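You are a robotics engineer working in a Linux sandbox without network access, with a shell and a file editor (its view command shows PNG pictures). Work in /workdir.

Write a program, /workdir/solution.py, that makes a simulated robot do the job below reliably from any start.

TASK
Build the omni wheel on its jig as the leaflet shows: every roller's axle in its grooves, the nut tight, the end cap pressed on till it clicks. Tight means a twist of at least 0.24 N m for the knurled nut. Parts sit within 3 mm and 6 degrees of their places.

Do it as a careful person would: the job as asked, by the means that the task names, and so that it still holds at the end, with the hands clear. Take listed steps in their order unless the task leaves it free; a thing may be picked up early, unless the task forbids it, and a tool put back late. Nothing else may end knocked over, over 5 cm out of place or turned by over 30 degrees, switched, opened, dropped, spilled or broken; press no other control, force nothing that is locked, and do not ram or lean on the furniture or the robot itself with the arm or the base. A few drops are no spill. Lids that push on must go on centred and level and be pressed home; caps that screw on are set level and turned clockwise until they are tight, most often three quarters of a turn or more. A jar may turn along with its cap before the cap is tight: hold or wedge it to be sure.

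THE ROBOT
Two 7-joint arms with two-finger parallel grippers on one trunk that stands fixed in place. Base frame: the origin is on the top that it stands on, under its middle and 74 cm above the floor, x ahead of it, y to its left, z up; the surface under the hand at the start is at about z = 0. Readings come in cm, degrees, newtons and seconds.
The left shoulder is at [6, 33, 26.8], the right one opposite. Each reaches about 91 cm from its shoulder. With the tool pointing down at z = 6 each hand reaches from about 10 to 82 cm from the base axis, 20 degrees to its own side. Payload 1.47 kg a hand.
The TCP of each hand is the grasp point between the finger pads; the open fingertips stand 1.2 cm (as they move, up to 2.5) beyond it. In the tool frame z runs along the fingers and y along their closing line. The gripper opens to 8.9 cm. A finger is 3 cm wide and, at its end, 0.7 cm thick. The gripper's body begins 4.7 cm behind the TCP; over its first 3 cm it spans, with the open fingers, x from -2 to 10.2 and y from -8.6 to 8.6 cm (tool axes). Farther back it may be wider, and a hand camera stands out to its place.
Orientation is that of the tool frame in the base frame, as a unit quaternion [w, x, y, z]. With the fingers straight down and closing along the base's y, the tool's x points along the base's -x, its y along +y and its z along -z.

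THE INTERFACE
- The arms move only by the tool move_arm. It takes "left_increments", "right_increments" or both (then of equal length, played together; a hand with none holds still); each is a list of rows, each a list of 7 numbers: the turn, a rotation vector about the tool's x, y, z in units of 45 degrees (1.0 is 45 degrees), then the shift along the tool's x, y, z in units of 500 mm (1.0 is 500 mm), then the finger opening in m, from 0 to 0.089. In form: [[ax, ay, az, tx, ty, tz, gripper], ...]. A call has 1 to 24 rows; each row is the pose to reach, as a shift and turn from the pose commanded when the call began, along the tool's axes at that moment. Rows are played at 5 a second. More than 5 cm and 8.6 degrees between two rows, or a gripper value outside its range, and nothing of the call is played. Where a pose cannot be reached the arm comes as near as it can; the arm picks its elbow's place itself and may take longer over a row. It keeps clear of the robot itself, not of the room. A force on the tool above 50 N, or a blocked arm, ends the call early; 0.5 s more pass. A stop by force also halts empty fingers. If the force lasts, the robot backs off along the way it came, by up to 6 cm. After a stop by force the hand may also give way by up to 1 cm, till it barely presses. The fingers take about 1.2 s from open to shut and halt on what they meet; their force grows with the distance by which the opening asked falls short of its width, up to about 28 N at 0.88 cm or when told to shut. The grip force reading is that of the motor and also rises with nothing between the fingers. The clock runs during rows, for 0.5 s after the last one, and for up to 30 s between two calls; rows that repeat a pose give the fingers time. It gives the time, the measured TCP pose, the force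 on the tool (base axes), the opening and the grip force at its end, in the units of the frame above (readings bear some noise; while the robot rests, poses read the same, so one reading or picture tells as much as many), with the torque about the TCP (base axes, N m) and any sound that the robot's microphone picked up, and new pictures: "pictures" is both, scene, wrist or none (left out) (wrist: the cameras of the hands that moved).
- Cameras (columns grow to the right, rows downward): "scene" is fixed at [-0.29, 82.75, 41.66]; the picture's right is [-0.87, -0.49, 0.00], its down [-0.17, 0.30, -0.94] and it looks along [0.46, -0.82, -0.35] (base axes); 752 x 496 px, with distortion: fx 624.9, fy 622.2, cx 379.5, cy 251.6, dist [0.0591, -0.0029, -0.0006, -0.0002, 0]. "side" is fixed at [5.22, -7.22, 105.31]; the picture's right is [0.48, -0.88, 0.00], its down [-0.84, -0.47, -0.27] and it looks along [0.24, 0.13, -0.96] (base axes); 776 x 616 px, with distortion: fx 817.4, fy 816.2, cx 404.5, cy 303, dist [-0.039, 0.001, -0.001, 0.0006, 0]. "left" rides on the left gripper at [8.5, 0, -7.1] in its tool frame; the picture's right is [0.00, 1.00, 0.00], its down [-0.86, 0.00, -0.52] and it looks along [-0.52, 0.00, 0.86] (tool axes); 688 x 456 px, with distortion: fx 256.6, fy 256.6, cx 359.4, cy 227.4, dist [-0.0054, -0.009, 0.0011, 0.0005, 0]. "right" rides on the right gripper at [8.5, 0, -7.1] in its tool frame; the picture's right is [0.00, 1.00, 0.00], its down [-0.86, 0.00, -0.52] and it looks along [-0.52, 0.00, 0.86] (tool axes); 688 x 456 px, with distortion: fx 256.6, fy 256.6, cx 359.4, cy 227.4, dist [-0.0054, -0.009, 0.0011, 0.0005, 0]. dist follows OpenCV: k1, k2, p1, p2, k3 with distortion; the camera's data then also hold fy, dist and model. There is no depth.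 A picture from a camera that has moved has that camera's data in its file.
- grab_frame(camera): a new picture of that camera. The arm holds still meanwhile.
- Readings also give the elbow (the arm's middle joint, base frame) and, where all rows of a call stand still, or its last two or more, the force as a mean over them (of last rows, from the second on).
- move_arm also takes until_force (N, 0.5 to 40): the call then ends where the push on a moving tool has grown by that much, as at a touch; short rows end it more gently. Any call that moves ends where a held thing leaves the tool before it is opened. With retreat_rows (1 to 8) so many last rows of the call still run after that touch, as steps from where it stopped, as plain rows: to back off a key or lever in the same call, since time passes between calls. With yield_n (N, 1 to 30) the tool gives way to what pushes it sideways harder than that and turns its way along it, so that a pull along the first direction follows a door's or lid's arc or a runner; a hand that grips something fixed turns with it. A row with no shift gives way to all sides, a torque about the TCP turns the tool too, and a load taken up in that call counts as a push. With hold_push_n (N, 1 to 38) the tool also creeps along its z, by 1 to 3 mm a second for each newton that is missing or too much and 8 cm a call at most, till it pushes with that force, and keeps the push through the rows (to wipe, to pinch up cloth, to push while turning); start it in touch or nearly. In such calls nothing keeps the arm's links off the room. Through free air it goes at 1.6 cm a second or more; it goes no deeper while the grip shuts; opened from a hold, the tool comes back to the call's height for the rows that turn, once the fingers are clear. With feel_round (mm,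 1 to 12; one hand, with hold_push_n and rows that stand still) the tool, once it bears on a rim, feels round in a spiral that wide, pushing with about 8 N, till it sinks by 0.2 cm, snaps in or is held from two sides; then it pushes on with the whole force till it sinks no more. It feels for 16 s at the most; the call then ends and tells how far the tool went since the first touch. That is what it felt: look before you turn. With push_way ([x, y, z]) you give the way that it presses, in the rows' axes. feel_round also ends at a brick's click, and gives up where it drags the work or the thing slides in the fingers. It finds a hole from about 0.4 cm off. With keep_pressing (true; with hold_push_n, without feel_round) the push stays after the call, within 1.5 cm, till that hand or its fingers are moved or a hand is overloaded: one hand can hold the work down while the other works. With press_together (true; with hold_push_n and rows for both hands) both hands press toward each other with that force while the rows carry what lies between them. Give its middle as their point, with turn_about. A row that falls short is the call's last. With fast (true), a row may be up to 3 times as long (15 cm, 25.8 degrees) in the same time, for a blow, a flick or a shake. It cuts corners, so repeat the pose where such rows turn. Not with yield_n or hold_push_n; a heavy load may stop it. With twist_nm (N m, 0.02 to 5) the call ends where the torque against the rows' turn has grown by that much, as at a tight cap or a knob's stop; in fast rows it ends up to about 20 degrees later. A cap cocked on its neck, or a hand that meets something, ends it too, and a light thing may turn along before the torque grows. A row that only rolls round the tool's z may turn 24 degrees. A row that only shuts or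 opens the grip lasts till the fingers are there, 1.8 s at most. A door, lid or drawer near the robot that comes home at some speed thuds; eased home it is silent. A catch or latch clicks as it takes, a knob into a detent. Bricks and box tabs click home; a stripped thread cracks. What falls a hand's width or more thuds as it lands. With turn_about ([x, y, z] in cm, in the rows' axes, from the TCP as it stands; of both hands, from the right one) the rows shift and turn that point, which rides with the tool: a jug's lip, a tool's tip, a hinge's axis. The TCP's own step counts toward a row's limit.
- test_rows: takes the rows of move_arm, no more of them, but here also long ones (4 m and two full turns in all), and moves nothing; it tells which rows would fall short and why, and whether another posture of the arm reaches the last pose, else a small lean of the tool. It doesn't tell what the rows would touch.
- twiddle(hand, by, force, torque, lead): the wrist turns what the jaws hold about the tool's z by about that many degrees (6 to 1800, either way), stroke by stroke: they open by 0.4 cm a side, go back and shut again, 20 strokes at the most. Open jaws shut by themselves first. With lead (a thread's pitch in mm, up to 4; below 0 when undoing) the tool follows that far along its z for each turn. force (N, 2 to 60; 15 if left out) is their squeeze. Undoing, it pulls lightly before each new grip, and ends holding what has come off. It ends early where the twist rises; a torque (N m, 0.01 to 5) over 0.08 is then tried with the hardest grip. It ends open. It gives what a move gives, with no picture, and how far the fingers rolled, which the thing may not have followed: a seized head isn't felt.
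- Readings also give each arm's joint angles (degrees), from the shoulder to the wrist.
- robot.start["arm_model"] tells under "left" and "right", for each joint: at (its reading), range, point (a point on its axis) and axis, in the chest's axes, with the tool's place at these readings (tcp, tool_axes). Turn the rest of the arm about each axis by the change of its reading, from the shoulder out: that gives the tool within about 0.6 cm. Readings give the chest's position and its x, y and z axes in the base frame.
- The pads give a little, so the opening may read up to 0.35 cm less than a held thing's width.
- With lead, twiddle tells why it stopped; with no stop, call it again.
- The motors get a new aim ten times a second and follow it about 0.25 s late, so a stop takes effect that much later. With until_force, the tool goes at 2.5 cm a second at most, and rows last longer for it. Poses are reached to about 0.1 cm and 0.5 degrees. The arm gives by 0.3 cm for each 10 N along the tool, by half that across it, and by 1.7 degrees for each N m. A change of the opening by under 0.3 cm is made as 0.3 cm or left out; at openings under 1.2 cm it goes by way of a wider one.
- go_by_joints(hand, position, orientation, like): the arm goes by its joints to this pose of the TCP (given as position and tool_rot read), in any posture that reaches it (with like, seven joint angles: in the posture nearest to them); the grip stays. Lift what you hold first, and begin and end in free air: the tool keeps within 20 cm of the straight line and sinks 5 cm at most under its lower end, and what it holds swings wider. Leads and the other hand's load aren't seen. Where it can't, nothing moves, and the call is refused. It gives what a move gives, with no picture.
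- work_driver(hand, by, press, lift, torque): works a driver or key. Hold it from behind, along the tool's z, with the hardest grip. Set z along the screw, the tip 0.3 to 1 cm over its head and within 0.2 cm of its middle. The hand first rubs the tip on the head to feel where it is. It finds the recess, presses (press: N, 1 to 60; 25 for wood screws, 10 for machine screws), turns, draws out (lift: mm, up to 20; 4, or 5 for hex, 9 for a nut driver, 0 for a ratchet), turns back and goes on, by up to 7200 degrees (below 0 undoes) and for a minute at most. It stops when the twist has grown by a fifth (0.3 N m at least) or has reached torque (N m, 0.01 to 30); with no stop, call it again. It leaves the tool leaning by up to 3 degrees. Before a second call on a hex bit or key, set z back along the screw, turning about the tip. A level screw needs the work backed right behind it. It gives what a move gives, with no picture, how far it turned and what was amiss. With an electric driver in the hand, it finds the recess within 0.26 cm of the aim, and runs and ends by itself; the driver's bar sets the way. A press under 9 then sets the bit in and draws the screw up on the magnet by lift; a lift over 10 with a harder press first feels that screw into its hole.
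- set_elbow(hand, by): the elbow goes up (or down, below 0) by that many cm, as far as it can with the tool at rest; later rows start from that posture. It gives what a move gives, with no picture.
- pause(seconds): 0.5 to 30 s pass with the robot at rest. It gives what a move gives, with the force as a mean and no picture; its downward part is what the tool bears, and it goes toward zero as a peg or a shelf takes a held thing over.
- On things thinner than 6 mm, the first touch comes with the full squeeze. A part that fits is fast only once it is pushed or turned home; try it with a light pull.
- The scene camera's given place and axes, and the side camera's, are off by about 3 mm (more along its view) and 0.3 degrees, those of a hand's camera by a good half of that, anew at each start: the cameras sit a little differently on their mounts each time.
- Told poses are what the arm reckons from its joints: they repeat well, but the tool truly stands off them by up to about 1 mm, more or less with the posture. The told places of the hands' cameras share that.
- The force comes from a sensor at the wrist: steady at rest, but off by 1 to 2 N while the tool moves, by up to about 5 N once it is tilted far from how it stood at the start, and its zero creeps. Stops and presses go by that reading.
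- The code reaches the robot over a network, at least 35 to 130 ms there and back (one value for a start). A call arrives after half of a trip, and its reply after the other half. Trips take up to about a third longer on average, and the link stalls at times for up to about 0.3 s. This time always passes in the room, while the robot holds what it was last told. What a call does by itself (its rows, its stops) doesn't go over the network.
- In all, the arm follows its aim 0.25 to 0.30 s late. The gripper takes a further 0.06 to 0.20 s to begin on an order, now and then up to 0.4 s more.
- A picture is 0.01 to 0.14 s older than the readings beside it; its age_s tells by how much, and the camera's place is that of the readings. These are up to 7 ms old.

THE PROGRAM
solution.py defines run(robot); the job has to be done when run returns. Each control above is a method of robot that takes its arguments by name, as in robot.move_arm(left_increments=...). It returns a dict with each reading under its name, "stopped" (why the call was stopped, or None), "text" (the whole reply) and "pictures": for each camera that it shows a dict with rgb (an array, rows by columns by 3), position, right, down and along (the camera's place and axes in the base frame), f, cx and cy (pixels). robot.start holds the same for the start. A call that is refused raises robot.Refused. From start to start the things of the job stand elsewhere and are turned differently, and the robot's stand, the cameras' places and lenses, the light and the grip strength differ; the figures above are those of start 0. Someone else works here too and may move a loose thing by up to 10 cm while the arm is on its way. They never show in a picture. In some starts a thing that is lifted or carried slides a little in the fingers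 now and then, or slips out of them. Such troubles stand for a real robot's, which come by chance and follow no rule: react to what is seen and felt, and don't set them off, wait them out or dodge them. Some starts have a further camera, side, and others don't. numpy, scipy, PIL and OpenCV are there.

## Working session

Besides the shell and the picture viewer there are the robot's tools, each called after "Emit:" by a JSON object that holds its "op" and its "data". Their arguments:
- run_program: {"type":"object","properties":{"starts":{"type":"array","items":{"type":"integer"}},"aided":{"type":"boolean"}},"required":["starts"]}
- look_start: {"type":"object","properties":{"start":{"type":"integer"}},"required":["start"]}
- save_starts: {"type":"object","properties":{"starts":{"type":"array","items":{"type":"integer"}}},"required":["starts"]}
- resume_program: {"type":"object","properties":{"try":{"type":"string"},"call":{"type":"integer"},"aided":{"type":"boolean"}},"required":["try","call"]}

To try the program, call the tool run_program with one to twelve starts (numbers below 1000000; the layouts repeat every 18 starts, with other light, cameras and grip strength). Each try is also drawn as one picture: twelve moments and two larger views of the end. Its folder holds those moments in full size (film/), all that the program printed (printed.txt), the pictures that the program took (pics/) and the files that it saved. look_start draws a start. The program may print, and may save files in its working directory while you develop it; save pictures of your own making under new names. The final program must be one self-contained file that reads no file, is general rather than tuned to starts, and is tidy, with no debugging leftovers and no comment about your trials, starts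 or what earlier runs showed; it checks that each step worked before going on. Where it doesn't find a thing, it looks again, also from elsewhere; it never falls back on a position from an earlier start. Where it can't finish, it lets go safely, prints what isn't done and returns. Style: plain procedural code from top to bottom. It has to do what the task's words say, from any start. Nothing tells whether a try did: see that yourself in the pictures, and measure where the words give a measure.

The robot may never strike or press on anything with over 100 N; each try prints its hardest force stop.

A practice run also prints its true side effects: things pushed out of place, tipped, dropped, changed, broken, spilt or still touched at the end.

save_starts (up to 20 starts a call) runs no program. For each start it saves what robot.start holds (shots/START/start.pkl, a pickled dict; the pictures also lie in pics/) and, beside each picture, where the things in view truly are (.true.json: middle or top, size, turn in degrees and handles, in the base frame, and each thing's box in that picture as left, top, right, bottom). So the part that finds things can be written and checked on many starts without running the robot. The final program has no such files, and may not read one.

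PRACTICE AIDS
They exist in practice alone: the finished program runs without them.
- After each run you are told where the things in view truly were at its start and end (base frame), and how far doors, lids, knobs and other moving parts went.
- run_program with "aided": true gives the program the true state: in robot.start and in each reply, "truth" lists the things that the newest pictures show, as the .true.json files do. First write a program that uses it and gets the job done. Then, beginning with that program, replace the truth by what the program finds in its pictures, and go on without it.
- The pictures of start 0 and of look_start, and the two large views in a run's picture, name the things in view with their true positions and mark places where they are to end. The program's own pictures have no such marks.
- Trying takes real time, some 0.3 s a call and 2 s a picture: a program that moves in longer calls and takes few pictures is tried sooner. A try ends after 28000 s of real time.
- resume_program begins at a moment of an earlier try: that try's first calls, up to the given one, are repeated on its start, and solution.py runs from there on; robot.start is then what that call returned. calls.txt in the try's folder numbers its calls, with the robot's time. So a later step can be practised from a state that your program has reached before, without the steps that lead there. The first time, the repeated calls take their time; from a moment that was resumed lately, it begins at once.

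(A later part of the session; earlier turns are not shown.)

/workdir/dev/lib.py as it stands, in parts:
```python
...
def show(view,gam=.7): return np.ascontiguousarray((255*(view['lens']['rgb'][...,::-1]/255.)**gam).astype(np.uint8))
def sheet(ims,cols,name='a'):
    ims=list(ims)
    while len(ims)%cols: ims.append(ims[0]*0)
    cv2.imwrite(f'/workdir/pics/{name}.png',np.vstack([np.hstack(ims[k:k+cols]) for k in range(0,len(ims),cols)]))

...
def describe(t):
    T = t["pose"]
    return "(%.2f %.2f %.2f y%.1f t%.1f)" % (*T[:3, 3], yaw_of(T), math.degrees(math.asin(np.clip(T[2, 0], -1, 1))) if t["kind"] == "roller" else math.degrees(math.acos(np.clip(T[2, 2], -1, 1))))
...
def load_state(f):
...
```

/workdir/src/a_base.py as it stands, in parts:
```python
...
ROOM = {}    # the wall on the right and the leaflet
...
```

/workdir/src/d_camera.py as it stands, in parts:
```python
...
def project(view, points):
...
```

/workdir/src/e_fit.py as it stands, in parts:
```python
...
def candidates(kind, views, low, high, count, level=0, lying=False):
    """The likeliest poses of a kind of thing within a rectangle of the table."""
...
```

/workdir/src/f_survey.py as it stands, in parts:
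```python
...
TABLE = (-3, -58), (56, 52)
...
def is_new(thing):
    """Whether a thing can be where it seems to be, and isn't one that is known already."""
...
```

Emit:
{"op": "run_program", "data": {"starts": [212,213,214,215,216,217,218,219,220,221,222,223], "aided": true}}

```text
start 212: the program ran to its end; ended at 1301 s after 649 calls; force stops 0; side effects: none; picture: runs/040_start212/film.png
truly, at the start (base frame, cm): drive hub middle [44.6, 9.2, 4.5], turned -99.0 degrees; inner spider middle [15.1, -9.8, 0.8], turned -54.0 degrees; middle spider middle [39.8, -12.8, 1.5], turned -90.0 degrees; outer spider middle [22.5, -34.6, 0.5], turned -39.0 degrees; clamp washer middle [44.3, 26.2, 1.2], turned -107.0 degrees; roller middle [24.4, 37.3, 2.0], turned -96.0 degrees; roller middle [24.0, 32.7, 2.0], turned -96.0 degrees; roller middle [38.6, 9.4, 1.4], turned -7.0 degrees; roller middle [23.1, 23.6, 2.0], turned -96.0 degrees; roller middle [20.7, 10.9, 1.4], turned 31.0 degrees; roller middle [13.7, 18.9, 1.4], turned -103.0 degrees; roller middle [36.0, 19.2, 1.9], turned 14.0 degrees; roller middle [13.9, 8.0, 1.4], turned 49.0 degrees; knurled nut middle [43.7, 36.9, 0.7], turned -71.0 degrees; end cap middle [42.0, -1.3, 0.8], turned 70.0 degrees; leaflet middle [58.5, 12.4, 13.3], turned -90.0 degrees
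truly, at the end (base frame, cm): drive hub middle [29.0, 5.5, 7.3], turned -89.0 degrees; inner spider middle [29.0, 5.5, 4.2], turned 0.0 degrees; middle spider middle [29.0, 5.5, 6.5], turned -90.0 degrees; outer spider middle [29.0, 5.5, 8.4], turned 179.0 degrees; clamp washer middle [28.9, 5.4, 9.1], turned 105.0 degrees; roller middle [25.6, 2.1, 7.8], turned -135.0 degrees; roller middle [25.6, 8.9, 7.8], turned -45.0 degrees; roller middle [32.5, 8.9, 7.8], turned 45.0 degrees; roller middle [29.1, 0.6, 4.9], turned -90.0 degrees; roller middle [29.0, 10.3, 4.9], turned -90.0 degrees; roller middle [33.9, 5.5, 4.9], turned -180.0 degrees; roller middle [32.4, 2.0, 7.8], turned -45.0 degrees; roller middle [24.2, 5.5, 4.9], turned 180.0 degrees; knurled nut middle [29.0, 5.5, 10.0], turned -125.0 degrees; end cap middle [29.0, 5.5, 11.8], turned 69.0 degrees; roller holder middle [34.5, 27.2, 1.1], turned -80.0 degrees
The outer spider has slipped out of the fingers; looking for it.
The outer spider has slipped out of the fingers; looking for it.
The wheel is built.

start 213: the program ran to its end; ended at 1146 s after 565 calls; force stops 0; side effects: none; picture: runs/040_start213/film.png
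truly, at the start (base frame, cm): drive hub middle [38.4, 13.6, 4.5], turned -82.0 degrees; inner spider middle [18.1, -17.2, 0.8], turned -76.0 degrees; middle spider middle [34.2, -14.0, 1.5], turned -92.0 degrees; outer spider middle [22.9, -36.9, 0.5], turned -141.0 degrees; clamp washer middle [38.3, 20.9, 1.2], turned -95.0 degrees; roller middle [4.9, 13.6, 1.4], turned 8.0 degrees; roller middle [19.5, 23.3, 2.0], turned -90.0 degrees; roller middle [18.8, 2.2, 2.2], turned 162.0 degrees; roller middle [11.4, -6.1, 1.4], turned -131.0 degrees; roller middle [27.7, 27.7, 2.0], turned -82.0 degrees; roller middle [28.4, 23.2, 2.0], turned -82.0 degrees; roller middle [29.0, 18.6, 2.0], turned -82.0 degrees; roller middle [29.3, 9.8, 1.4], turned 20.0 degrees; knurled nut middle [39.9, 31.2, 0.7], turned -94.0 degrees; end cap middle [36.2, -0.9, 0.8], turned -38.0 degrees; washer rest middle [38.3, 20.9, 0.9], turned -95.0 degrees
truly, at the end (base frame, cm): drive hub middle [24.0, 0.5, 7.3], turned -90.0 degrees; inner spider middle [24.0, 0.5, 4.2], turned -91.0 degrees; middle spider middle [24.0, 0.5, 6.5], turned -90.0 degrees; outer spider middle [24.0, 0.5, 8.4], turned 179.0 degrees; clamp washer middle [24.1, 0.5, 9.1], turned -71.0 degrees; roller middle [20.7, 4.0, 7.8], turned 135.0 degrees; roller middle [20.6, -2.9, 7.8], turned -135.0 degrees; roller middle [24.0, 5.3, 4.9], turned 89.0 degrees; roller middle [28.9, 0.4, 4.9], turned -1.0 degrees; roller middle [27.4, -3.0, 7.8], turned -45.0 degrees; roller middle [27.5, 3.9, 7.8], turned -135.0 degrees; roller middle [24.0, -4.3, 4.9], turned -91.0 degrees; roller middle [19.1, 0.6, 4.9], turned -1.0 degrees; knurled nut middle [24.0, 0.5, 10.0], turned 150.0 degrees; end cap middle [24.0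, 0.5, 11.8], turned -38.0 degrees; roller holder middle [28.7, 20.8, 1.1], turned -82.0 degrees
The wheel is built.

start 214: the program ran to its end; ended at 1158 s after 560 calls; force stops 0; side effects: none; picture: runs/040_start214/film.png
truly, at the start (base frame, cm): drive hub middle [37.0, 12.9, 4.5], turned -85.0 degrees; inner spider middle [19.7, -15.9, 0.8], turned -66.0 degrees; middle spider middle [35.5, -14.5, 1.5], turned -90.0 degrees; outer spider middle [22.3, -35.9, 0.5], turned -163.0 degrees; clamp washer middle [37.0, 21.6, 1.2], turned -113.0 degrees; roller middle [2.9, 14.6, 1.4], turned -24.0 degrees; roller middle [20.6, 24.2, 2.0], turned -86.0 degrees; roller middle [20.9, 19.6, 2.0], turned -86.0 degrees; roller middle [28.8, -3.6, 2.2], turned 134.0 degrees; roller middle [38.6, 0.4, 1.4], turned 166.0 degrees; roller middle [21.4, 4.0, 2.2], turned 155.0 degrees; roller middle [12.2, 12.5, 1.4], turned 163.0 degrees; roller middle [28.5, 7.8, 1.5], turned 166.0 degrees; knurled nut middle [44.1, 29.6, 0.7], turned -100.0 degrees; end cap middle [40.2, 7.2, 0.8], turned -40.0 degrees; washer rest middle [37.0, 21.6, 0.9], turned -113.0 degrees
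truly, at the end (base frame, cm): drive hub middle [24.0, 0.5, 7.3], turned -90.0 degrees; inner spider middle [24.0, 0.5, 4.2], turned -90.0 degrees; middle spider middle [24.0, 0.5, 6.5], turned -90.0 degrees; outer spider middle [24.0, 0.4, 8.4], turned -91.0 degrees; clamp washer middle [23.9, 0.5, 9.1], turned -171.0 degrees; roller middle [27.4, -3.0, 7.8], turned 135.0 degrees; roller middle [20.7, 3.9, 7.8], turned -45.0 degrees; roller middle [27.6, 3.8, 7.8], turned -135.0 degrees; roller middle [28.8, 0.4, 4.9], turned 180.0 degrees; roller middle [24.1, 5.4, 4.9], turned 90.0 degrees; roller middle [20.6, -2.9, 7.8], turned -135.0 degrees; roller middle [19.1, 0.6, 4.9], turned 180.0 degrees; roller middle [24.0, -4.3, 4.9], turned -90.0 degrees; knurled nut middle [24.0, 0.5, 10.0], turned -162.0 degrees; end cap middle [24.0, 0.5, 11.8], turned -86.0 degrees; washer rest middle [37.0, 21.7, 0.9], turned -113.0 degrees
The wheel is built.

start 215: the program did not end by itself; ended at 415 s after 151 calls; force stops 0; side effects: none; picture: runs/040_start215/film.png
truly, at the start (base frame, cm): drive hub middle [41.0, 14.9, 4.5], turned 30.0 degrees; inner spider middle [19.9, -12.2, 0.8], turned 126.0 degrees; middle spider middle [39.9, -16.3, 1.5], turned -177.0 degrees; outer spider middle [39.1, -35.9, 0.5], turned -116.0 degrees; clamp washer middle [43.9, 30.1, 1.2], turned -94.0 degrees; roller middle [26.5, 32.8, 2.0], turned -91.0 degrees; roller middle [14.1, 24.7, 1.4], turned 178.0 degrees; roller middle [13.7, 0.6, 1.4], turned 9.0 degrees; roller middle [30.6, 10.3, 2.2], turned -8.0 degrees; roller middle [35.4, 36.4, 2.0], turned -87.0 degrees; roller middle [35.7, 31.8, 2.0], turned -87.0 degrees; roller middle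 [24.2, 5.0, 2.2], turned 19.0 degrees; roller middle [35.5, 24.8, 1.9], turned 8.0 degrees; knurled nut middle [31.1, -5.5, 0.7], turned 171.0 degrees; end cap middle [17.3, 6.8, 0.8], turned -25.0 degrees; leaflet middle [58.4, 5.5, 13.3], turned -90.0 degrees
truly, at the end (base frame, cm): drive hub middle [46.5, 22.7, 1.5], turned -136.0 degrees; inner spider middle [19.9, -12.2, 0.8], turned 126.0 degrees; middle spider middle [39.9, -16.3, 1.5], turned -177.0 degrees; outer spider middle [39.1, -35.9, 0.5], turned -116.0 degrees; clamp washer middle [43.9, 30.1, 1.2], turned -94.0 degrees; roller middle [26.5, 32.8, 2.0], turned -91.0 degrees; roller middle [14.1, 24.7, 1.4], turned 178.0 degrees; roller middle [13.7, 0.6, 1.4], turned 9.0 degrees; roller middle [39.0, -4.9, 1.4], turned -95.0 degrees; roller middle [35.4, 36.4, 2.0], turned -87.0 degrees; roller middle [35.7, 31.8, 2.0], turned -87.0 degrees; roller middle [42.9, 0.7, 1.4], turned 89.0 degrees; roller middle [35.5, 24.8, 1.9], turned 8.0 degrees; knurled nut middle [31.1, -5.5, 0.7], turned 171.0 degrees; end cap middle [17.3, 6.8, 0.8], turned -25.0 degrees; roller holder middle [35.8, 29.5, 1.1], turned -87.0 degrees
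The roller has slipped out of the fingers; looking for it.
The hub has slipped out of the fingers; looking for it.

start 216: the program ran to its end; ended at 1057 s after 520 calls; force stops 0; side effects: none; picture: runs/040_start216/film.png
truly, at the start (base frame, cm): drive hub middle [40.3, 11.0, 4.5], turned -108.0 degrees; inner spider middle [15.8, -6.8, 0.8], turned -14.0 degrees; middle spider middle [40.5, -10.9, 1.5], turned -90.0 degrees; outer spider middle [32.1, -28.8, 0.5], turned -17.0 degrees; clamp washer middle [43.6, 19.7, 1.2], turned -107.0 degrees; roller middle [24.8, 35.6, 2.0], turned -95.0 degrees; roller middle [22.8, 18.2, 1.5], turned 19.0 degrees; roller middle [5.7, 13.7, 1.4], turned 14.0 degrees; roller middle [45.3, 1.1, 1.4], turned 1.0 degrees; roller middle [31.8, 12.9, 1.4], turned 98.0 degrees; roller middle [35.5, 27.9, 2.0], turned -93.0 degrees; roller middle [35.2, 23.3, 2.0], turned -93.0 degrees; roller middle [20.7, 3.6, 1.4], turned 70.0 degrees; knurled nut middle [49.8, 32.0, 0.7], turned -73.0 degrees; end cap middle [31.4, -6.0, 0.8], turned -104.0 degrees; washer rest middle [43.6, 19.7, 0.9], turned -107.0 degrees
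truly, at the end (base frame, cm): drive hub middle [29.0, 5.5, 7.3], turned -89.0 degrees; inner spider middle [29.0, 5.5, 4.2], turned 1.0 degrees; middle spider middle [29.0, 5.5, 6.5], turned -90.0 degrees; outer spider middle [29.0, 5.5, 8.4], turned 90.0 degrees; clamp washer middle [29.1, 5.4, 9.1], turned 105.0 degrees; roller middle [25.6, 2.0, 7.8], turned -135.0 degrees; roller middle [32.4, 2.0, 7.8], turned 135.0 degrees; roller middle [25.6, 8.9, 7.8], turned 135.0 degrees; roller middle [24.2, 5.4, 4.9], turned 0.0 degrees; roller middle [29.0, 10.3, 4.9], turned -89.0 degrees; roller middle [32.5, 8.9, 7.8], turned -135.0 degrees; roller middle [29.1, 0.6, 4.9], turned -89.0 degrees; roller middle [33.9, 5.5, 4.9], turned -179.0 degrees; knurled nut middle [29.0, 5.5, 10.0], turned -162.0 degrees; end cap middle [29.0, 5.5, 11.8], turned -104.0 degrees; roller holder middle [35.3, 25.5, 1.1], turned -93.0 degrees
The wheel is built.

start 217: the program ran to its end; ended at 1115 s after 547 calls; force stops 0; side effects: none; picture: runs/040_start217/film.png
truly, at the start (base frame, cm): drive hub middle [44.0, 10.7, 4.5], turned -87.0 degrees; inner spider middle [22.5, -14.8, 0.8], turned 34.0 degrees; middle spider middle [40.9, -14.2, 1.5], turned -91.0 degrees; outer spider middle [20.8, -31.8, 0.5], turned -178.0 degrees; clamp washer middle [45.1, 18.3, 1.2], turned -82.0 degrees; roller middle [25.3, 29.6, 2.0], turned -90.0 degrees; roller middle [25.3, 25.0, 2.0], turned -90.0 degrees; roller middle [16.4, 0.9, 1.4], turned -71.0 degrees; roller middle [25.1, 12.3, 1.5], turned 38.0 degrees; roller middle [34.7, 29.7, 2.0], turned -89.0 degrees; roller middle [36.0, 8.1, 1.4], turned 147.0 degrees; roller middle [8.8, 8.6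, 1.4], turned 12.0 degrees; roller middle [24.7, 3.3, 2.2], turned 96.0 degrees; knurled nut middle [42.7, 30.3, 0.7], turned -119.0 degrees; end cap middle [39.5, -2.3, 0.8], turned 50.0 degrees; leaflet middle [58.4, 0.5, 13.3], turned -90.0 degrees
truly, at the end (base frame, cm): drive hub middle [29.0, 0.5, 7.3], turned -90.0 degrees; inner spider middle [29.1, 0.4, 4.2], turned 90.0 degrees; middle spider middle [29.0, 0.5, 6.5], turned -90.0 degrees; outer spider middle [29.0, 0.4, 8.4], turned 90.0 degrees; clamp washer middle [29.0, 0.4, 9.1], turned -31.0 degrees; roller middle [25.6, -3.0, 7.8], turned -135.0 degrees; roller middle [25.6, 3.9, 7.8], turned -45.0 degrees; roller middle [29.1, -4.4, 4.9], turned 90.0 degrees; roller middle [24.2, 0.4, 4.9], turned 0.0 degrees; roller middle [32.5, -3.0, 7.8], turned -45.0 degrees; roller middle [29.0, 5.3, 4.9], turned 90.0 degrees; roller middle [32.5, 3.9, 7.8], turned 45.0 degrees; roller middle [33.9, 0.4, 4.9], turned -180.0 degrees; knurled nut middle [29.0, 0.5, 10.0], turned 170.0 degrees; end cap middle [29.0, 0.5, 11.8], turned 50.0 degrees; roller holder middle [34.8, 22.8, 1.1], turned -89.0 degrees
The wheel is built.

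start 218: the program ran to its end; ended at 1352 s after 635 calls; force stops 0; side effects: none; picture: runs/040_start218/film.png
truly, at the start (base frame, cm): drive hub middle [12.4, 20.0, 4.5], turned -24.0 degrees; inner spider middle [16.0, -11.1, 0.8], turned -34.0 degrees; middle spider middle [40.5, -9.5, 1.5], turned -90.0 degrees; outer spider middle [24.8, -33.1, 0.5], turned -27.0 degrees; clamp washer middle [42.6, 22.8, 1.2], turned -81.0 degrees; roller middle [33.7, 2.5, 2.2], turned 106.0 degrees; roller middle [42.8, 10.9, 1.4], turned -169.0 degrees; roller middle [15.7, 12.5, 1.4], turned 72.0 degrees; roller middle [22.0, 21.7, 2.0], turned -87.0 degrees; roller middle [38.1, 14.1, 1.4], turned 58.0 degrees; roller middle [34.8, 30.3, 2.0], turned -98.0 degrees; roller middle [25.4, 9.8, 2.2], turned 147.0 degrees; roller middle [33.6, 21.2, 2.0], turned -98.0 degrees; knurled nut middle [43.0, 35.2, 0.7], turned -97.0 degrees; end cap middle [39.7, 2.6, 0.8], turned -81.0 degrees; roller holder middle [34.5, 28.0, 1.1], turned -98.0 degrees
truly, at the end (base frame, cm): drive hub middle [29.0, 5.5, 7.3], turned 1.0 degrees; inner spider middle [29.0, 5.4, 4.2], turned 0.0 degrees; middle spider middle [29.0, 5.4, 6.5], turned -90.0 degrees; outer spider middle [29.0, 5.5, 8.4], turned -90.0 degrees; clamp washer middle [28.9, 5.4, 9.1], turned 63.0 degrees; roller middle [24.2, 5.5, 4.9], turned -180.0 degrees; roller middle [29.0, 0.6, 4.9], turned 90.0 degrees; roller middle [33.9, 5.4, 4.9], turned 0.0 degrees; roller middle [25.6, 8.9, 7.8], turned -45.0 degrees; roller middle [29.0, 10.3, 4.9], turned 90.0 degrees; roller middle [32.4, 2.0, 7.8], turned -45.0 degrees; roller middle [25.6, 2.0, 7.8], turned 45.0 degrees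; roller middle [32.5, 8.8, 7.8], turned 45.0 degrees; knurled nut middle [29.0, 5.5, 10.0], turned -163.0 degrees; end cap middle [29.0, 5.5, 11.8], turned -82.0 degrees; roller holder middle [34.5, 28.0, 1.1], turned -98.0 degrees
The inner spider has slipped out of the fingers; looking for it.
The middle spider has slipped out of the fingers; looking for it.
The wheel is built.

start 219: the program ran to its end; ended at 1074 s after 532 calls; force stops 0; side effects: none; picture: runs/040_start219/film.png
truly, at the start (base frame, cm): drive hub middle [42.2, 12.0, 4.5], turned 8.0 degrees; inner spider middle [19.2, -14.8, 0.8], turned -87.0 degrees; middle spider middle [38.1, -7.5, 1.5], turned -75.0 degrees; outer spider middle [37.4, -28.8, 0.5], turned -21.0 degrees; clamp washer middle [44.6, 19.2, 1.2], turned -93.0 degrees; roller middle [24.5, 32.9, 2.0], turned -90.0 degrees; roller middle [15.3, 13.9, 1.4], turned -3.0 degrees; roller middle [24.5, 23.7, 2.0], turned -90.0 degrees; roller middle [21.2, -5.4, 1.4], turned 57.0 degrees; roller middle [34.3, 12.1, 1.8], turned 177.0 degrees; roller middle [35.6, 31.2, 2.0], turned -95.0 degrees; roller middle [14.9, -3.9, 1.4], turned 62.0 degrees; roller middle [24.6, 13.5, 1.4], turned -78.0 degrees; knurled nut middle [44.4, 25.5, 0.7], turned -89.0 degrees; end cap middle [9.1, 15.2, 0.8], turned 89.0 degrees; washer rest middle [44.6, 19.2, 0.9], turned -93.0 degrees
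truly, at the end (base frame, cm): drive hub middle [29.0, 5.5, 7.3], turned 0.0 degrees; inner spider middle [29.0, 5.5, 4.2], turned -91.0 degrees; middle spider middle [29.0, 5.6, 6.5], turned -91.0 degrees; outer spider middle [29.0, 5.6, 8.4], turned -1.0 degrees; clamp washer middle [29.1, 5.5, 9.1], turned 179.0 degrees; roller middle [32.4, 2.1, 7.8], turned -46.0 degrees; roller middle [24.2, 5.6, 4.9], turned 179.0 degrees; roller middle [32.5, 8.9, 7.8], turned -136.0 degrees; roller middle [33.9, 5.4, 4.9], turned 180.0 degrees; roller middle [29.1, 10.3, 4.9], turned -91.0 degrees; roller middle [25.6, 2.2, 7.8], turned -136.0 degrees; roller middle [29.0, 0.6, 4.9], turned 89.0 degrees; roller middle [25.6, 9.1, 7.8], turned -46.0 degrees; knurled nut middle [29.0, 5.5, 10.0], turned -161.0 degrees; end cap middle [29.0, 5.5, 11.8], turned 89.0 degrees; roller holder middle [35.4, 28.9, 1.1], turned -95.0 degrees
The wheel is built.

start 220: the program ran to its end; ended at 1142 s after 586 calls; force stops 0; side effects: none; picture: runs/040_start220/film.png
truly, at the start (base frame, cm): drive hub middle [42.4, 18.7, 4.5], turned -87.0 degrees; inner spider middle [26.3, -11.7, 0.8], turned -93.0 degrees; middle spider middle [40.5, -9.5, 1.5], turned -90.0 degrees; outer spider middle [18.9, -31.0, 0.5], turned 81.0 degrees; clamp washer middle [41.7, 26.3, 1.2], turned -85.0 degrees; roller middle [37.1, 9.5, 1.4], turned -125.0 degrees; roller middle [9.0, 16.2, 1.4], turned -54.0 degrees; roller middle [16.5, 1.4, 1.4], turned -77.0 degrees; roller middle [33.6, -5.2, 1.4], turned 99.0 degrees; roller middle [34.1, 31.9, 2.0], turned -88.0 degrees; roller middle [34.3, 27.4, 2.0], turned -88.0 degrees; roller middle [34.4, 22.8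, 2.0], turned -88.0 degrees; roller middle [27.9, 10.4, 2.2], turned 67.0 degrees; knurled nut middle [41.2, 38.0, 0.7], turned -88.0 degrees; end cap middle [16.9, 6.5, 0.8], turned 51.0 degrees; leaflet middle [58.1, 5.0, 13.3], turned -90.0 degrees
truly, at the end (base frame, cm): drive hub middle [29.0, 5.5, 7.3], turned -89.0 degrees; inner spider middle [29.0, 5.5, 4.2], turned -90.0 degrees; middle spider middle [29.0, 5.5, 6.5], turned -90.0 degrees; outer spider middle [29.0, 5.5, 8.4], turned 0.0 degrees; clamp washer middle [29.1, 5.5, 9.1], turned 145.0 degrees; roller middle [33.9, 5.5, 4.9], turned 0.0 degrees; roller middle [25.6, 2.1, 7.8], turned -135.0 degrees; roller middle [29.0, 10.3, 4.9], turned -90.0 degrees; roller middle [29.1, 0.6, 4.9], turned 90.0 degrees; roller middle [32.4, 2.0, 7.8], turned -45.0 degrees; roller middle [25.6, 8.9, 7.8], turned -44.0 degrees; roller middle [32.4, 8.9, 7.8], turned -135.0 degrees; roller middle [24.2, 5.4, 4.9], turned 0.0 degrees; knurled nut middle [29.0, 5.5, 10.0], turned -160.0 degrees; end cap middle [29.0, 5.5, 11.8], turned 50.0 degrees; roller holder middle [34.3, 24.9, 1.1], turned -88.0 degrees
The roller has slipped out of the fingers; looking for it.
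The wheel is built.

start 221: the program ran to its end; ended at 1101 s after 541 calls; force stops 0; side effects: none; picture: runs/040_start221/film.png
truly, at the start (base frame, cm): drive hub middle [16.4, 4.0, 4.5], turned -76.0 degrees; inner spider middle [20.1, -14.0, 0.8], turned 168.0 degrees; middle spider middle [39.1, -13.6, 1.5], turned -93.0 degrees; outer spider middle [34.1, -35.3, 0.5], turned -95.0 degrees; clamp washer middle [43.6, 21.6, 1.2], turned -121.0 degrees; roller middle [26.2, 35.9, 2.0], turned -100.0 degrees; roller middle [25.4, 31.4, 2.0], turned -100.0 degrees; roller middle [39.4, 10.7, 1.4], turned 15.0 degrees; roller middle [16.3, 12.1, 1.4], turned -127.0 degrees; roller middle [34.5, 32.9, 2.0], turned -90.0 degrees; roller middle [12.0, 22.8, 1.4], turned 169.0 degrees; roller middle [29.3, -2.4, 1.4], turned 150.0 degrees; roller middle [40.8, -0.7, 1.4], turned 95.0 degrees; knurled nut middle [48.2, 33.1, 0.7], turned -54.0 degrees; end cap middle [19.8, -1.7, 0.8], turned -17.0 degrees; leaflet middle [58.4, 5.5, 13.3], turned -90.0 degrees
truly, at the end (base frame, cm): drive hub middle [29.0, 5.5, 7.3], turned -90.0 degrees; inner spider middle [29.0, 5.4, 4.2], turned 180.0 degrees; middle spider middle [29.0, 5.5, 6.5], turned -90.0 degrees; outer spider middle [29.0, 5.5, 8.4], turned 0.0 degrees; clamp washer middle [29.0, 5.5, 9.1], turned 98.0 degrees; roller middle [32.4, 2.0, 7.8], turned -45.0 degrees; roller middle [33.9, 5.4, 4.9], turned 180.0 degrees; roller middle [24.2, 5.5, 4.9], turned 0.0 degrees; roller middle [29.0, 0.6, 4.9], turned -90.0 degrees; roller middle [25.6, 2.1, 7.8], turned -135.0 degrees; roller middle [32.5, 8.9, 7.8], turned 45.0 degrees; roller middle [25.7, 9.0, 7.8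], turned 135.0 degrees; roller middle [29.0, 10.3, 4.9], turned -90.0 degrees; knurled nut middle [29.0, 5.5, 10.0], turned -129.0 degrees; end cap middle [29.0, 5.5, 11.8], turned -18.0 degrees; roller holder middle [34.5, 26.0, 1.1], turned -90.0 degrees
The wheel is built.

start 222: the program ran to its end; ended at 1029 s after 523 calls; force stops 0; side effects: none; picture: runs/040_start222/film.png
truly, at the start (base frame, cm): drive hub middle [41.3, -7.1, 4.5], turned 114.0 degrees; inner spider middle [10.4, -18.4, 0.8], turned -94.0 degrees; middle spider middle [36.2, -20.0, 1.5], turned -110.0 degrees; outer spider middle [32.7, -45.6, 0.5], turned -10.0 degrees; clamp washer middle [44.8, 13.5, 1.2], turned -78.0 degrees; roller middle [12.0, -4.5, 1.4], turned 140.0 degrees; roller middle [24.5, 18.3, 2.0], turned -90.0 degrees; roller middle [36.8, 1.4, 1.4], turned -15.0 degrees; roller middle [25.5, -9.0, 2.2], turned 95.0 degrees; roller middle [33.2, 23.7, 2.0], turned -87.0 degrees; roller middle [14.4, 17.8, 1.4], turned -78.0 degrees; roller middle [33.6, 14.5, 2.0], turned -87.0 degrees; roller middle [14.5, 3.0, 1.4], turned -66.0 degrees; knurled nut middle [42.4, -0.3, 0.7], turned -176.0 degrees; end cap middle [30.7, 2.8, 0.8], turned -69.0 degrees; roller holder middle [33.5, 16.8, 1.1], turned -87.0 degrees
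truly, at the end (base frame, cm): drive hub middle [29.0, -4.5, 7.3], turned 91.0 degrees; inner spider middle [29.0, -4.5, 4.2], turned 0.0 degrees; middle spider middle [29.0, -4.5, 6.5], turned -90.0 degrees; outer spider middle [29.0, -4.5, 8.4], turned 0.0 degrees; clamp washer middle [29.0, -4.6, 9.1], turned -6.0 degrees; roller middle [32.4, -1.1, 7.8], turned -135.0 degrees; roller middle [25.5, -1.1, 7.8], turned -45.0 degrees; roller middle [24.2, -4.5, 4.9], turned 0.0 degrees; roller middle [33.9, -4.5, 4.9], turned 0.0 degrees; roller middle [32.3, -8.0, 7.8], turned -45.0 degrees; roller middle [25.5, -7.9, 7.8], turned -135.0 degrees; roller middle [28.9, 0.4, 4.9], turned -90.0 degrees; roller middle [29.1, -9.4, 4.9], turned -90.0 degrees; knurled nut middle [29.0, -4.5, 10.0], turned 152.0 degrees; end cap middle [29.0, -4.5, 11.8], turned -69.0 degrees; roller holder middle [33.5, 16.8, 1.1], turned -87.0 degrees
The wheel is built.

start 223: the program ran to its end; ended at 1153 s after 564 calls; force stops 0; side effects: none; picture: runs/040_start223/film.png
truly, at the start (base frame, cm): drive hub middle [39.7, 2.9, 4.5], turned 81.0 degrees; inner spider middle [18.3, -5.5, 0.8], turned -17.0 degrees; middle spider middle [40.0, -11.9, 1.5], turned -88.0 degrees; outer spider middle [47.0, -28.8, 0.5], turned -63.0 degrees; clamp washer middle [42.8, 26.4, 1.2], turned -101.0 degrees; roller middle [6.8, 15.8, 1.4], turned 111.0 degrees; roller middle [24.9, 29.8, 2.0], turned -91.0 degrees; roller middle [24.8, 25.2, 2.0], turned -91.0 degrees; roller middle [25.1, 12.8, 1.4], turned -91.0 degrees; roller middle [41.1, 13.1, 1.4], turned 82.0 degrees; roller middle [32.5, 12.8, 1.4], turned -101.0 degrees; roller middle [22.3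, 10.6, 1.7], turned -93.0 degrees; roller middle [15.0, 6.0, 1.4], turned -158.0 degrees; knurled nut middle [42.2, 34.9, 0.7], turned -63.0 degrees; end cap middle [44.7, -2.6, 0.8], turned -95.0 degrees; washer rest middle [42.8, 26.4, 0.9], turned -101.0 degrees
truly, at the end (base frame, cm): drive hub middle [29.0, 5.5, 7.3], turned 90.0 degrees; inner spider middle [29.1, 5.5, 4.2], turned 0.0 degrees; middle spider middle [29.0, 5.6, 6.5], turned -90.0 degrees; outer spider middle [29.0, 5.6, 8.4], turned 0.0 degrees; clamp washer middle [29.1, 5.5, 9.1], turned 161.0 degrees; roller middle [25.6, 9.1, 7.8], turned 135.0 degrees; roller middle [25.6, 2.2, 7.8], turned -135.0 degrees; roller middle [33.9, 5.5, 4.9], turned -180.0 degrees; roller middle [32.4, 2.1, 7.8], turned -45.0 degrees; roller middle [29.1, 0.7, 4.9], turned -90.0 degrees; roller middle [24.2, 5.6, 4.9], turned 180.0 degrees; roller middle [32.5, 9.0, 7.8], turned 45.0 degrees; roller middle [29.1, 10.4, 4.9], turned -90.0 degrees; knurled nut middle [29.0, 5.5, 10.0], turned -134.0 degrees; end cap middle [29.0, 5.5, 11.8], turned -95.0 degrees; roller holder middle [34.5, 26.0, 1.1], turned -90.0 degrees
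The wheel is built.
```

```bash
cd /workdir; cat runs/040_start215/printed.txt; tail -60 runs/040_start215/log.txt | cut -c1-220; tail -5 runs/040_start215/calls.txt; ls -la --time-style=full-iso runs/040_start215 | tail -12; free -m
```

```text
The roller has slipped out of the fingers; looking for it.
The hub has slipped out of the fingers; looking for it.
[109 t249 r489] detect hub (32.07 6.64 0.80 y-0.2 t0.0) score 0.68 merit 0.18
[109 t249 r489] detect hub (25.63 2.34 0.59 y1.0 t6.5) score 0.65 merit 0.19
[123 t309 r572] detect hub (49.13 5.65 3.39 y-11.8 t89.7) score 0.94 merit 0.40
[123 t309 r572] detect hub (49.55 5.85 2.77 y-1.2 t92.4) score 0.91 merit 0.38
[123 t309 r572] detect hub (48.31 -12.00 2.43 y-148.7 t93.5) score 0.98 merit 0.31
[123 t309 r572] detect hub (47.89 -11.00 2.80 y179.9 t103.8) score 0.98 merit 0.28
[123 t309 r572] detect hub (6.65 37.27 0.00 y45.9 t0.0) score 0.63 merit 0.17
[123 t309 r572] detect hub (6.72 37.24 1.00 y47.5 t0.0) score 0.63 merit 0.15
[123 t309 r572] detect hub (7.30 -37.13 1.00 y-45.4 t0.0) score 0.65 merit 0.10
[123 t309 r572] detect hub (6.79 -37.20 -0.00 y-22.3 t0.0) score 0.62 merit 0.09
[123 t309 r613] detect hub (25.16 -0.14 3.37 y-128.6 t94.6) score 0.78 merit 0.33
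[123 t309 r613] detect hub (32.66 10.03 3.11 y34.8 t97.4) score 0.78 merit 0.32
[123 t309 r613] detect hub (32.68 0.63 3.58 y-62.8 t110.6) score 0.78 merit 0.31
[123 t309 r613] detect hub (25.19 10.35 3.10 y101.6 t106.5) score 0.78 merit 0.30
[123 t309 r613] detect hub (25.96 1.90 1.69 y2.7 t26.7) score 0.63 merit 0.21
[123 t309 r613] detect hub (32.06 5.52 0.80 y-2.5 t0.0) score 0.62 merit 0.20
[123 t309 r613] detect hub (31.58 5.99 3.09 y-0.9 t1.0) score 0.59 merit 0.19
[123 t309 r613] detect hub (25.18 1.93 0.80 y-0.0 t0.0) score 0.60 merit 0.17
[123 t309 r622] detect hub (-1.49 34.03 2.20 y81.4 t91.4) score 0.67 merit 0.14
[123 t309 r636] detect hub (43.91 64.11 2.41 y-22.2 t96.9) score 0.63 merit 0.30
[123 t309 r636] detect hub (51.25 64.56 1.90 y70.1 t79.1) score 0.65 merit 0.15
[123 t309 r636] detect hub (58.15 64.53 2.58 y105.1 t87.5) score 0.64 merit 0.10
[123 t309 r636] detect hub (60.96 64.90 2.21 y97.5 t91.4) score 0.65 merit 0.08
[123 t309 r636] detect hub (49.32 66.77 -0.00 y-1.9 t0.0) score 0.52 merit 0.06
[123 t309 r636] detect hub (53.72 73.35 -0.00 y-20.4 t0.0) score 0.49 merit 0.04
[123 t309 r636] detect hub (55.42 74.54 -0.00 y-14.5 t0.0) score 0.49 merit 0.03
[123 t309 r636] detect hub (52.06 70.68 -0.00 y-28.0 t0.0) score 0.51 merit 0.02
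[123 t309 r643] detect hub (60.66 -23.19 2.24 y45.8 t89.1) score 0.89 merit 0.36
[123 t309 r643] detect hub (56.49 -18.48 2.14 y-161.1 t97.9) score 0.84 merit 0.33
[123 t309 r643] detect hub (58.43 -21.37 2.17 y177.5 t87.1) score 0.85 merit 0.26
[137 t363 r711] detect hub (48.52 -12.40 2.56 y-174.2 t95.6) score 1.00 merit 0.35
[137 t363 r711] detect hub (55.69 -20.62 2.69 y13.4 t94.6) score 0.91 merit 0.37
[137 t363 r711] detect hub (47.62 -11.06 3.55 y180.0 t97.9) score 0.99 merit 0.33
[137 t363 r711] detect hub (56.01 -19.19 3.39 y-111.7 t103.1) score 0.95 merit 0.35
[137 t363 r711] detect hub (9.92 -35.13 0.00 y11.8 t0.0) score 0.61 merit 0.15
[137 t363 r711] detect hub (9.40 35.37 0.00 y3.4 t0.0) score 0.61 merit 0.14
[137 t363 r711] detect hub (7.62 -37.56 1.00 y-1.3 t0.0) score 0.62 merit 0.09
[137 t363 r711] detect hub (7.45 -37.78 -0.00 y7.6 t0.0) score 0.62 merit 0.09
[137 t363 r735] detect hub (24.33 9.79 2.89 y125.7 t95.2) score 0.81 merit 0.37
[137 t363 r735] detect hub (24.60 9.38 3.92 y55.3 t96.0) score 0.77 merit 0.32
[137 t363 r735] detect hub (24.73 1.28 2.57 y-46.1 t99.1) score 0.80 merit 0.29
[137 t363 r735] detect hub (24.58 1.71 4.15 y-79.3 t108.7) score 0.77 merit 0.28
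[137 t363 r735] detect hub (29.06 5.16 1.18 y23.5 t27.8) score 0.43 merit 0.28
[137 t363 r735] detect hub (24.88 6.32 2.41 y31.2 t23.5) score 0.43 merit 0.18
[137 t363 r735] detect hub (24.64 5.46 3.20 y-10.1 t24.2) score 0.45 merit 0.17
[137 t363 r735] detect hub (25.24 5.22 0.80 y46.8 t0.0) score 0.47 merit 0.12
[137 t363 r743] detect hub (-9.62 -43.05 2.91 y126.1 t95.5) score 0.69 merit 0.19
[137 t363 r743] detect hub (-9.19 -46.62 2.70 y163.1 t97.5) score 0.67 merit 0.17
[137 t363 r743] detect hub (-9.38 -50.00 2.86 y16.2 t101.3) score 0.72 merit 0.12
[137 t363 r743] detect hub (-1.51 37.18 -0.00 y4.1 t0.0) score 0.54 merit 0.15
[137 t363 r755] detect hub (37.37 64.01 2.39 y31.3 t76.5) score 0.66 merit 0.36
[137 t363 r755] detect hub (42.73 64.09 2.35 y79.4 t84.5) score 0.64 merit 0.23
[137 t363 r755] detect hub (51.24 64.84 2.16 y100.2 t89.5) score 0.65 merit 0.11
[137 t363 r755] detect hub (48.57 64.62 2.51 y100.6 t90.9) score 0.63 merit 0.09
[137 t363 r755] detect hub (39.17 68.75 0.00 y-27.1 t0.0) score 0.44 merit 0.08
[137 t363 r755] detect hub (44.11 73.29 0.00 y3.6 t0.0) score 0.43 merit 0.04
[137 t363 r755] detect hub (50.45 65.43 0.00 y16.6 t0.0) score 0.47 merit 0.03
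[137 t363 r755] detect hub (47.11 74.35 -0.00 y-32.7 t0.0) score 0.44 merit 0.03
[137 t363 r760] detect hub (57.66 -21.99 2.79 y31.9 t94.2) score 0.96 merit 0.39
[137 t363 r760] detect hub (55.76 -20.80 2.53 y18.6 t93.5) score 0.91 merit 0.38
147 411.4 s grab_frame
148 413.0 s go_by_joints
149 413.0 s grab_frame
150 414.5 s go_by_joints
151 414.6 s grab_frame
-rw-r--r--   1 agent agent   75150 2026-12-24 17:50:16.256706381 +0000 d151_search1.jpg
-rw-r--r--   1 agent agent   74174 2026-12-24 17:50:16.260308797 +0000 d151_search2.jpg
-rw-r--r--   1 agent agent   58705 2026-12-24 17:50:16.264706380 +0000 d151_search3.jpg
-rw-r--r--   1 agent agent   58860 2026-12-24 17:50:16.268404935 +0000 d151_search4.jpg
-rw-r--r--   1 agent agent   55911 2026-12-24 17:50:16.272706380 +0000 d151_search5.jpg
drwxr-xr-x   2 agent agent    4096 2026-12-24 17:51:10.564703942 +0000 film
-rw-r--r--   1 agent agent 1259740 1970-01-01 00:00:00.000000000 +0000 film.png
-rw-r--r--   1 agent agent    7678 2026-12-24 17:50:15.084706433 +0000 joints.txt
-rw-r--r--   1 agent agent   15260 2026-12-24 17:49:38.980708055 +0000 log.txt
drwxr-xr-x   2 agent agent    4096 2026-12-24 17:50:15.767665935 +0000 pics
-rw-r--r--   1 agent agent     115 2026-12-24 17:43:59.284723310 +0000 printed.txt
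-rw-r--r--   1 agent agent   89905 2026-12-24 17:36:57.626628531 +0000 solution.py
               total        used        free      shared  buff/cache   available
Mem:            3984         391        2865          13         977        3593
Swap:              0           0           0
```

```bash
cd /workdir && cat > dev/t22.py <<'E'
exec(open('/workdir/dev/lib.py').read())
ims=[]
for name in ['d109_search','d123_search','d137_search']:
    views,things,truth=load_state('040_start215/%s.pkl'%name)
    print([u for u in truth if u['name']=='drive hub'], ROOM)
    for v in views[:3]:
        p=project(v,np.array([46.5,22.7,1.5])); im=cv2.copyMakeBorder(show(v),100,100,100,100,0)
        x,y=np.clip(p.astype(int)+100,100,[788,556]); ims.append(cv2.resize(im[y-90:y+90,x-90:x+90],(360,360),interpolation=cv2.INTER_CUBIC))
    v=views[0]
    print({k:(a.dtype,a.nbytes) for k,a in v['colours'].items()},v['image'].dtype,v['gradients'][0].dtype)
    for t in candidates('hub',views,*TABLE,12,0,True): print(describe(t),round(t['score'],2),is_new(t))
sheet(ims,3)
E
python3 dev/t22.py
```

```text
[{'name': 'drive hub', 'centre': [46.5, 22.7, 1.5], 'size': [4.7, 4.7, 9.1], 'yaw': -136.0, 'tilt': 102, 'foot_top_z': [-2.0, 5.0]}] {'wall': np.float64(-54.2), 'leaflet': array([[ 1. ,  0. ,  0. , 48.4],
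       [ 0. ,  1. ,  0. ,  5.2],
       [ 0. ,  0. ,  1. ,  0. ],
       [ 0. ,  0. ,  0. ,  1. ]])}
{'table': (dtype('float32'), 1254912), 'grey': (dtype('float32'), 1254912), 'dark': (dtype('float32'), 1254912), 'steel': (dtype('float32'), 1254912), 'wood': (dtype('float32'), 1254912), 'blue': (dtype('float32'), 1254912), 'orange': (dtype('float32'), 1254912), 'red': (dtype('float32'), 1254912)} float32 float32
(48.40 -12.40 2.30 y-33.7 t90.0) 0.98 True
(55.80 -18.60 2.30 y138.4 t90.0) 0.97 True
(48.00 -5.80 2.30 y9.5 t90.0) 0.97 True
(48.00 4.80 2.30 y0.0 t90.0) 0.92 True
(50.20 -14.80 2.30 y-26.6 t90.0) 0.9 False
(54.20 -17.00 2.30 y-33.7 t90.0) 0.9 True
(51.60 -16.40 2.30 y-33.7 t90.0) 0.88 True
(49.60 -3.40 2.30 y-53.1 t90.0) 0.87 True
(32.40 10.80 2.30 y-71.6 t90.0) 0.86 True
(46.20 21.00 2.30 y18.4 t90.0) 0.86 True
(25.60 0.20 2.30 y53.1 t90.0) 0.86 True
(25.60 10.60 2.30 y-53.1 t90.0) 0.86 True
[{'name': 'drive hub', 'centre': [46.5, 22.7, 1.5], 'size': [4.7, 4.7, 9.1], 'yaw': -136.0, 'tilt': 102, 'foot_top_z': [-2.0, 5.0]}] {'wall': np.float64(-54.2), 'leaflet': array([[ 1. ,  0. ,  0. , 48.4],
       [ 0. ,  1. ,  0. ,  5.2],
       [ 0. ,  0. ,  1. ,  0. ],
       [ 0. ,  0. ,  0. ,  1. ]])}
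{'table': (dtype('float32'), 1254912), 'grey': (dtype('float32'), 1254912), 'dark': (dtype('float32'), 1254912), 'steel': (dtype('float32'), 1254912), 'wood': (dtype('float32'), 1254912), 'blue': (dtype('float32'), 1254912), 'orange': (dtype('float32'), 1254912), 'red': (dtype('float32'), 1254912)} float32 float32
(48.20 -12.20 2.30 y-33.7 t90.0) 0.98 True
(49.60 5.40 2.30 y-53.1 t90.0) 0.91 True
(49.80 -6.60 2.30 y53.1 t90.0) 0.89 True
(49.80 7.40 2.30 y-53.1 t90.0) 0.87 True
(49.80 -16.40 2.30 y53.1 t90.0) 0.87 True
(47.60 -10.20 2.30 y-63.4 t90.0) 0.86 True
(53.60 18.80 2.30 y-135.0 t90.0) 0.85 False
(49.40 9.40 2.30 y53.1 t90.0) 0.84 True
(53.40 -18.40 2.30 y162.9 t90.0) 0.83 True
(49.80 -0.60 2.30 y53.1 t90.0) 0.83 True
(49.60 -4.60 2.30 y53.1 t90.0) 0.83 True
(54.20 10.00 2.30 y56.3 t90.0) 0.82 False
[{'name': 'drive hub', 'centre': [46.5, 22.7, 1.5], 'size': [4.7, 4.7, 9.1], 'yaw': -136.0, 'tilt': 102, 'foot_top_z': [-2.0, 5.0]}] {'wall': np.float64(-54.2), 'leaflet': array([[ 1. ,  0. ,  0. , 48.4],
       [ 0. ,  1. ,  0. ,  5.2],
       [ 0. ,  0. ,  1. ,  0. ],
       [ 0. ,  0. ,  0. ,  1. ]])}
{'table': (dtype('float32'), 1254912), 'grey': (dtype('float32'), 1254912), 'dark': (dtype('float32'), 1254912), 'steel': (dtype('float32'), 1254912), 'wood': (dtype('float32'), 1254912), 'blue': (dtype('float32'), 1254912), 'orange': (dtype('float32'), 1254912), 'red': (dtype('float32'), 1254912)} float32 float32
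(48.20 -12.40 2.30 y-33.7 t90.0) 1.0 True
(55.80 -20.00 2.30 y146.3 t90.0) 0.91 True
(54.80 18.60 2.30 y-116.6 t90.0) 0.89 False
(48.80 -4.60 2.30 y-26.6 t90.0) 0.88 True
(40.40 -21.80 2.30 y90.0 t90.0) 0.87 True
(49.20 9.20 2.30 y53.1 t90.0) 0.87 True
(49.60 -14.00 2.30 y-33.7 t90.0) 0.87 True
(51.60 -15.80 2.30 y-33.7 t90.0) 0.87 False
(47.60 -10.40 2.30 y-63.4 t90.0) 0.87 True
(49.40 -16.00 2.30 y53.1 t90.0) 0.85 True
(49.20 15.20 2.30 y-53.1 t90.0) 0.85 True
(53.40 -18.40 2.30 y162.9 t90.0) 0.83 True
```

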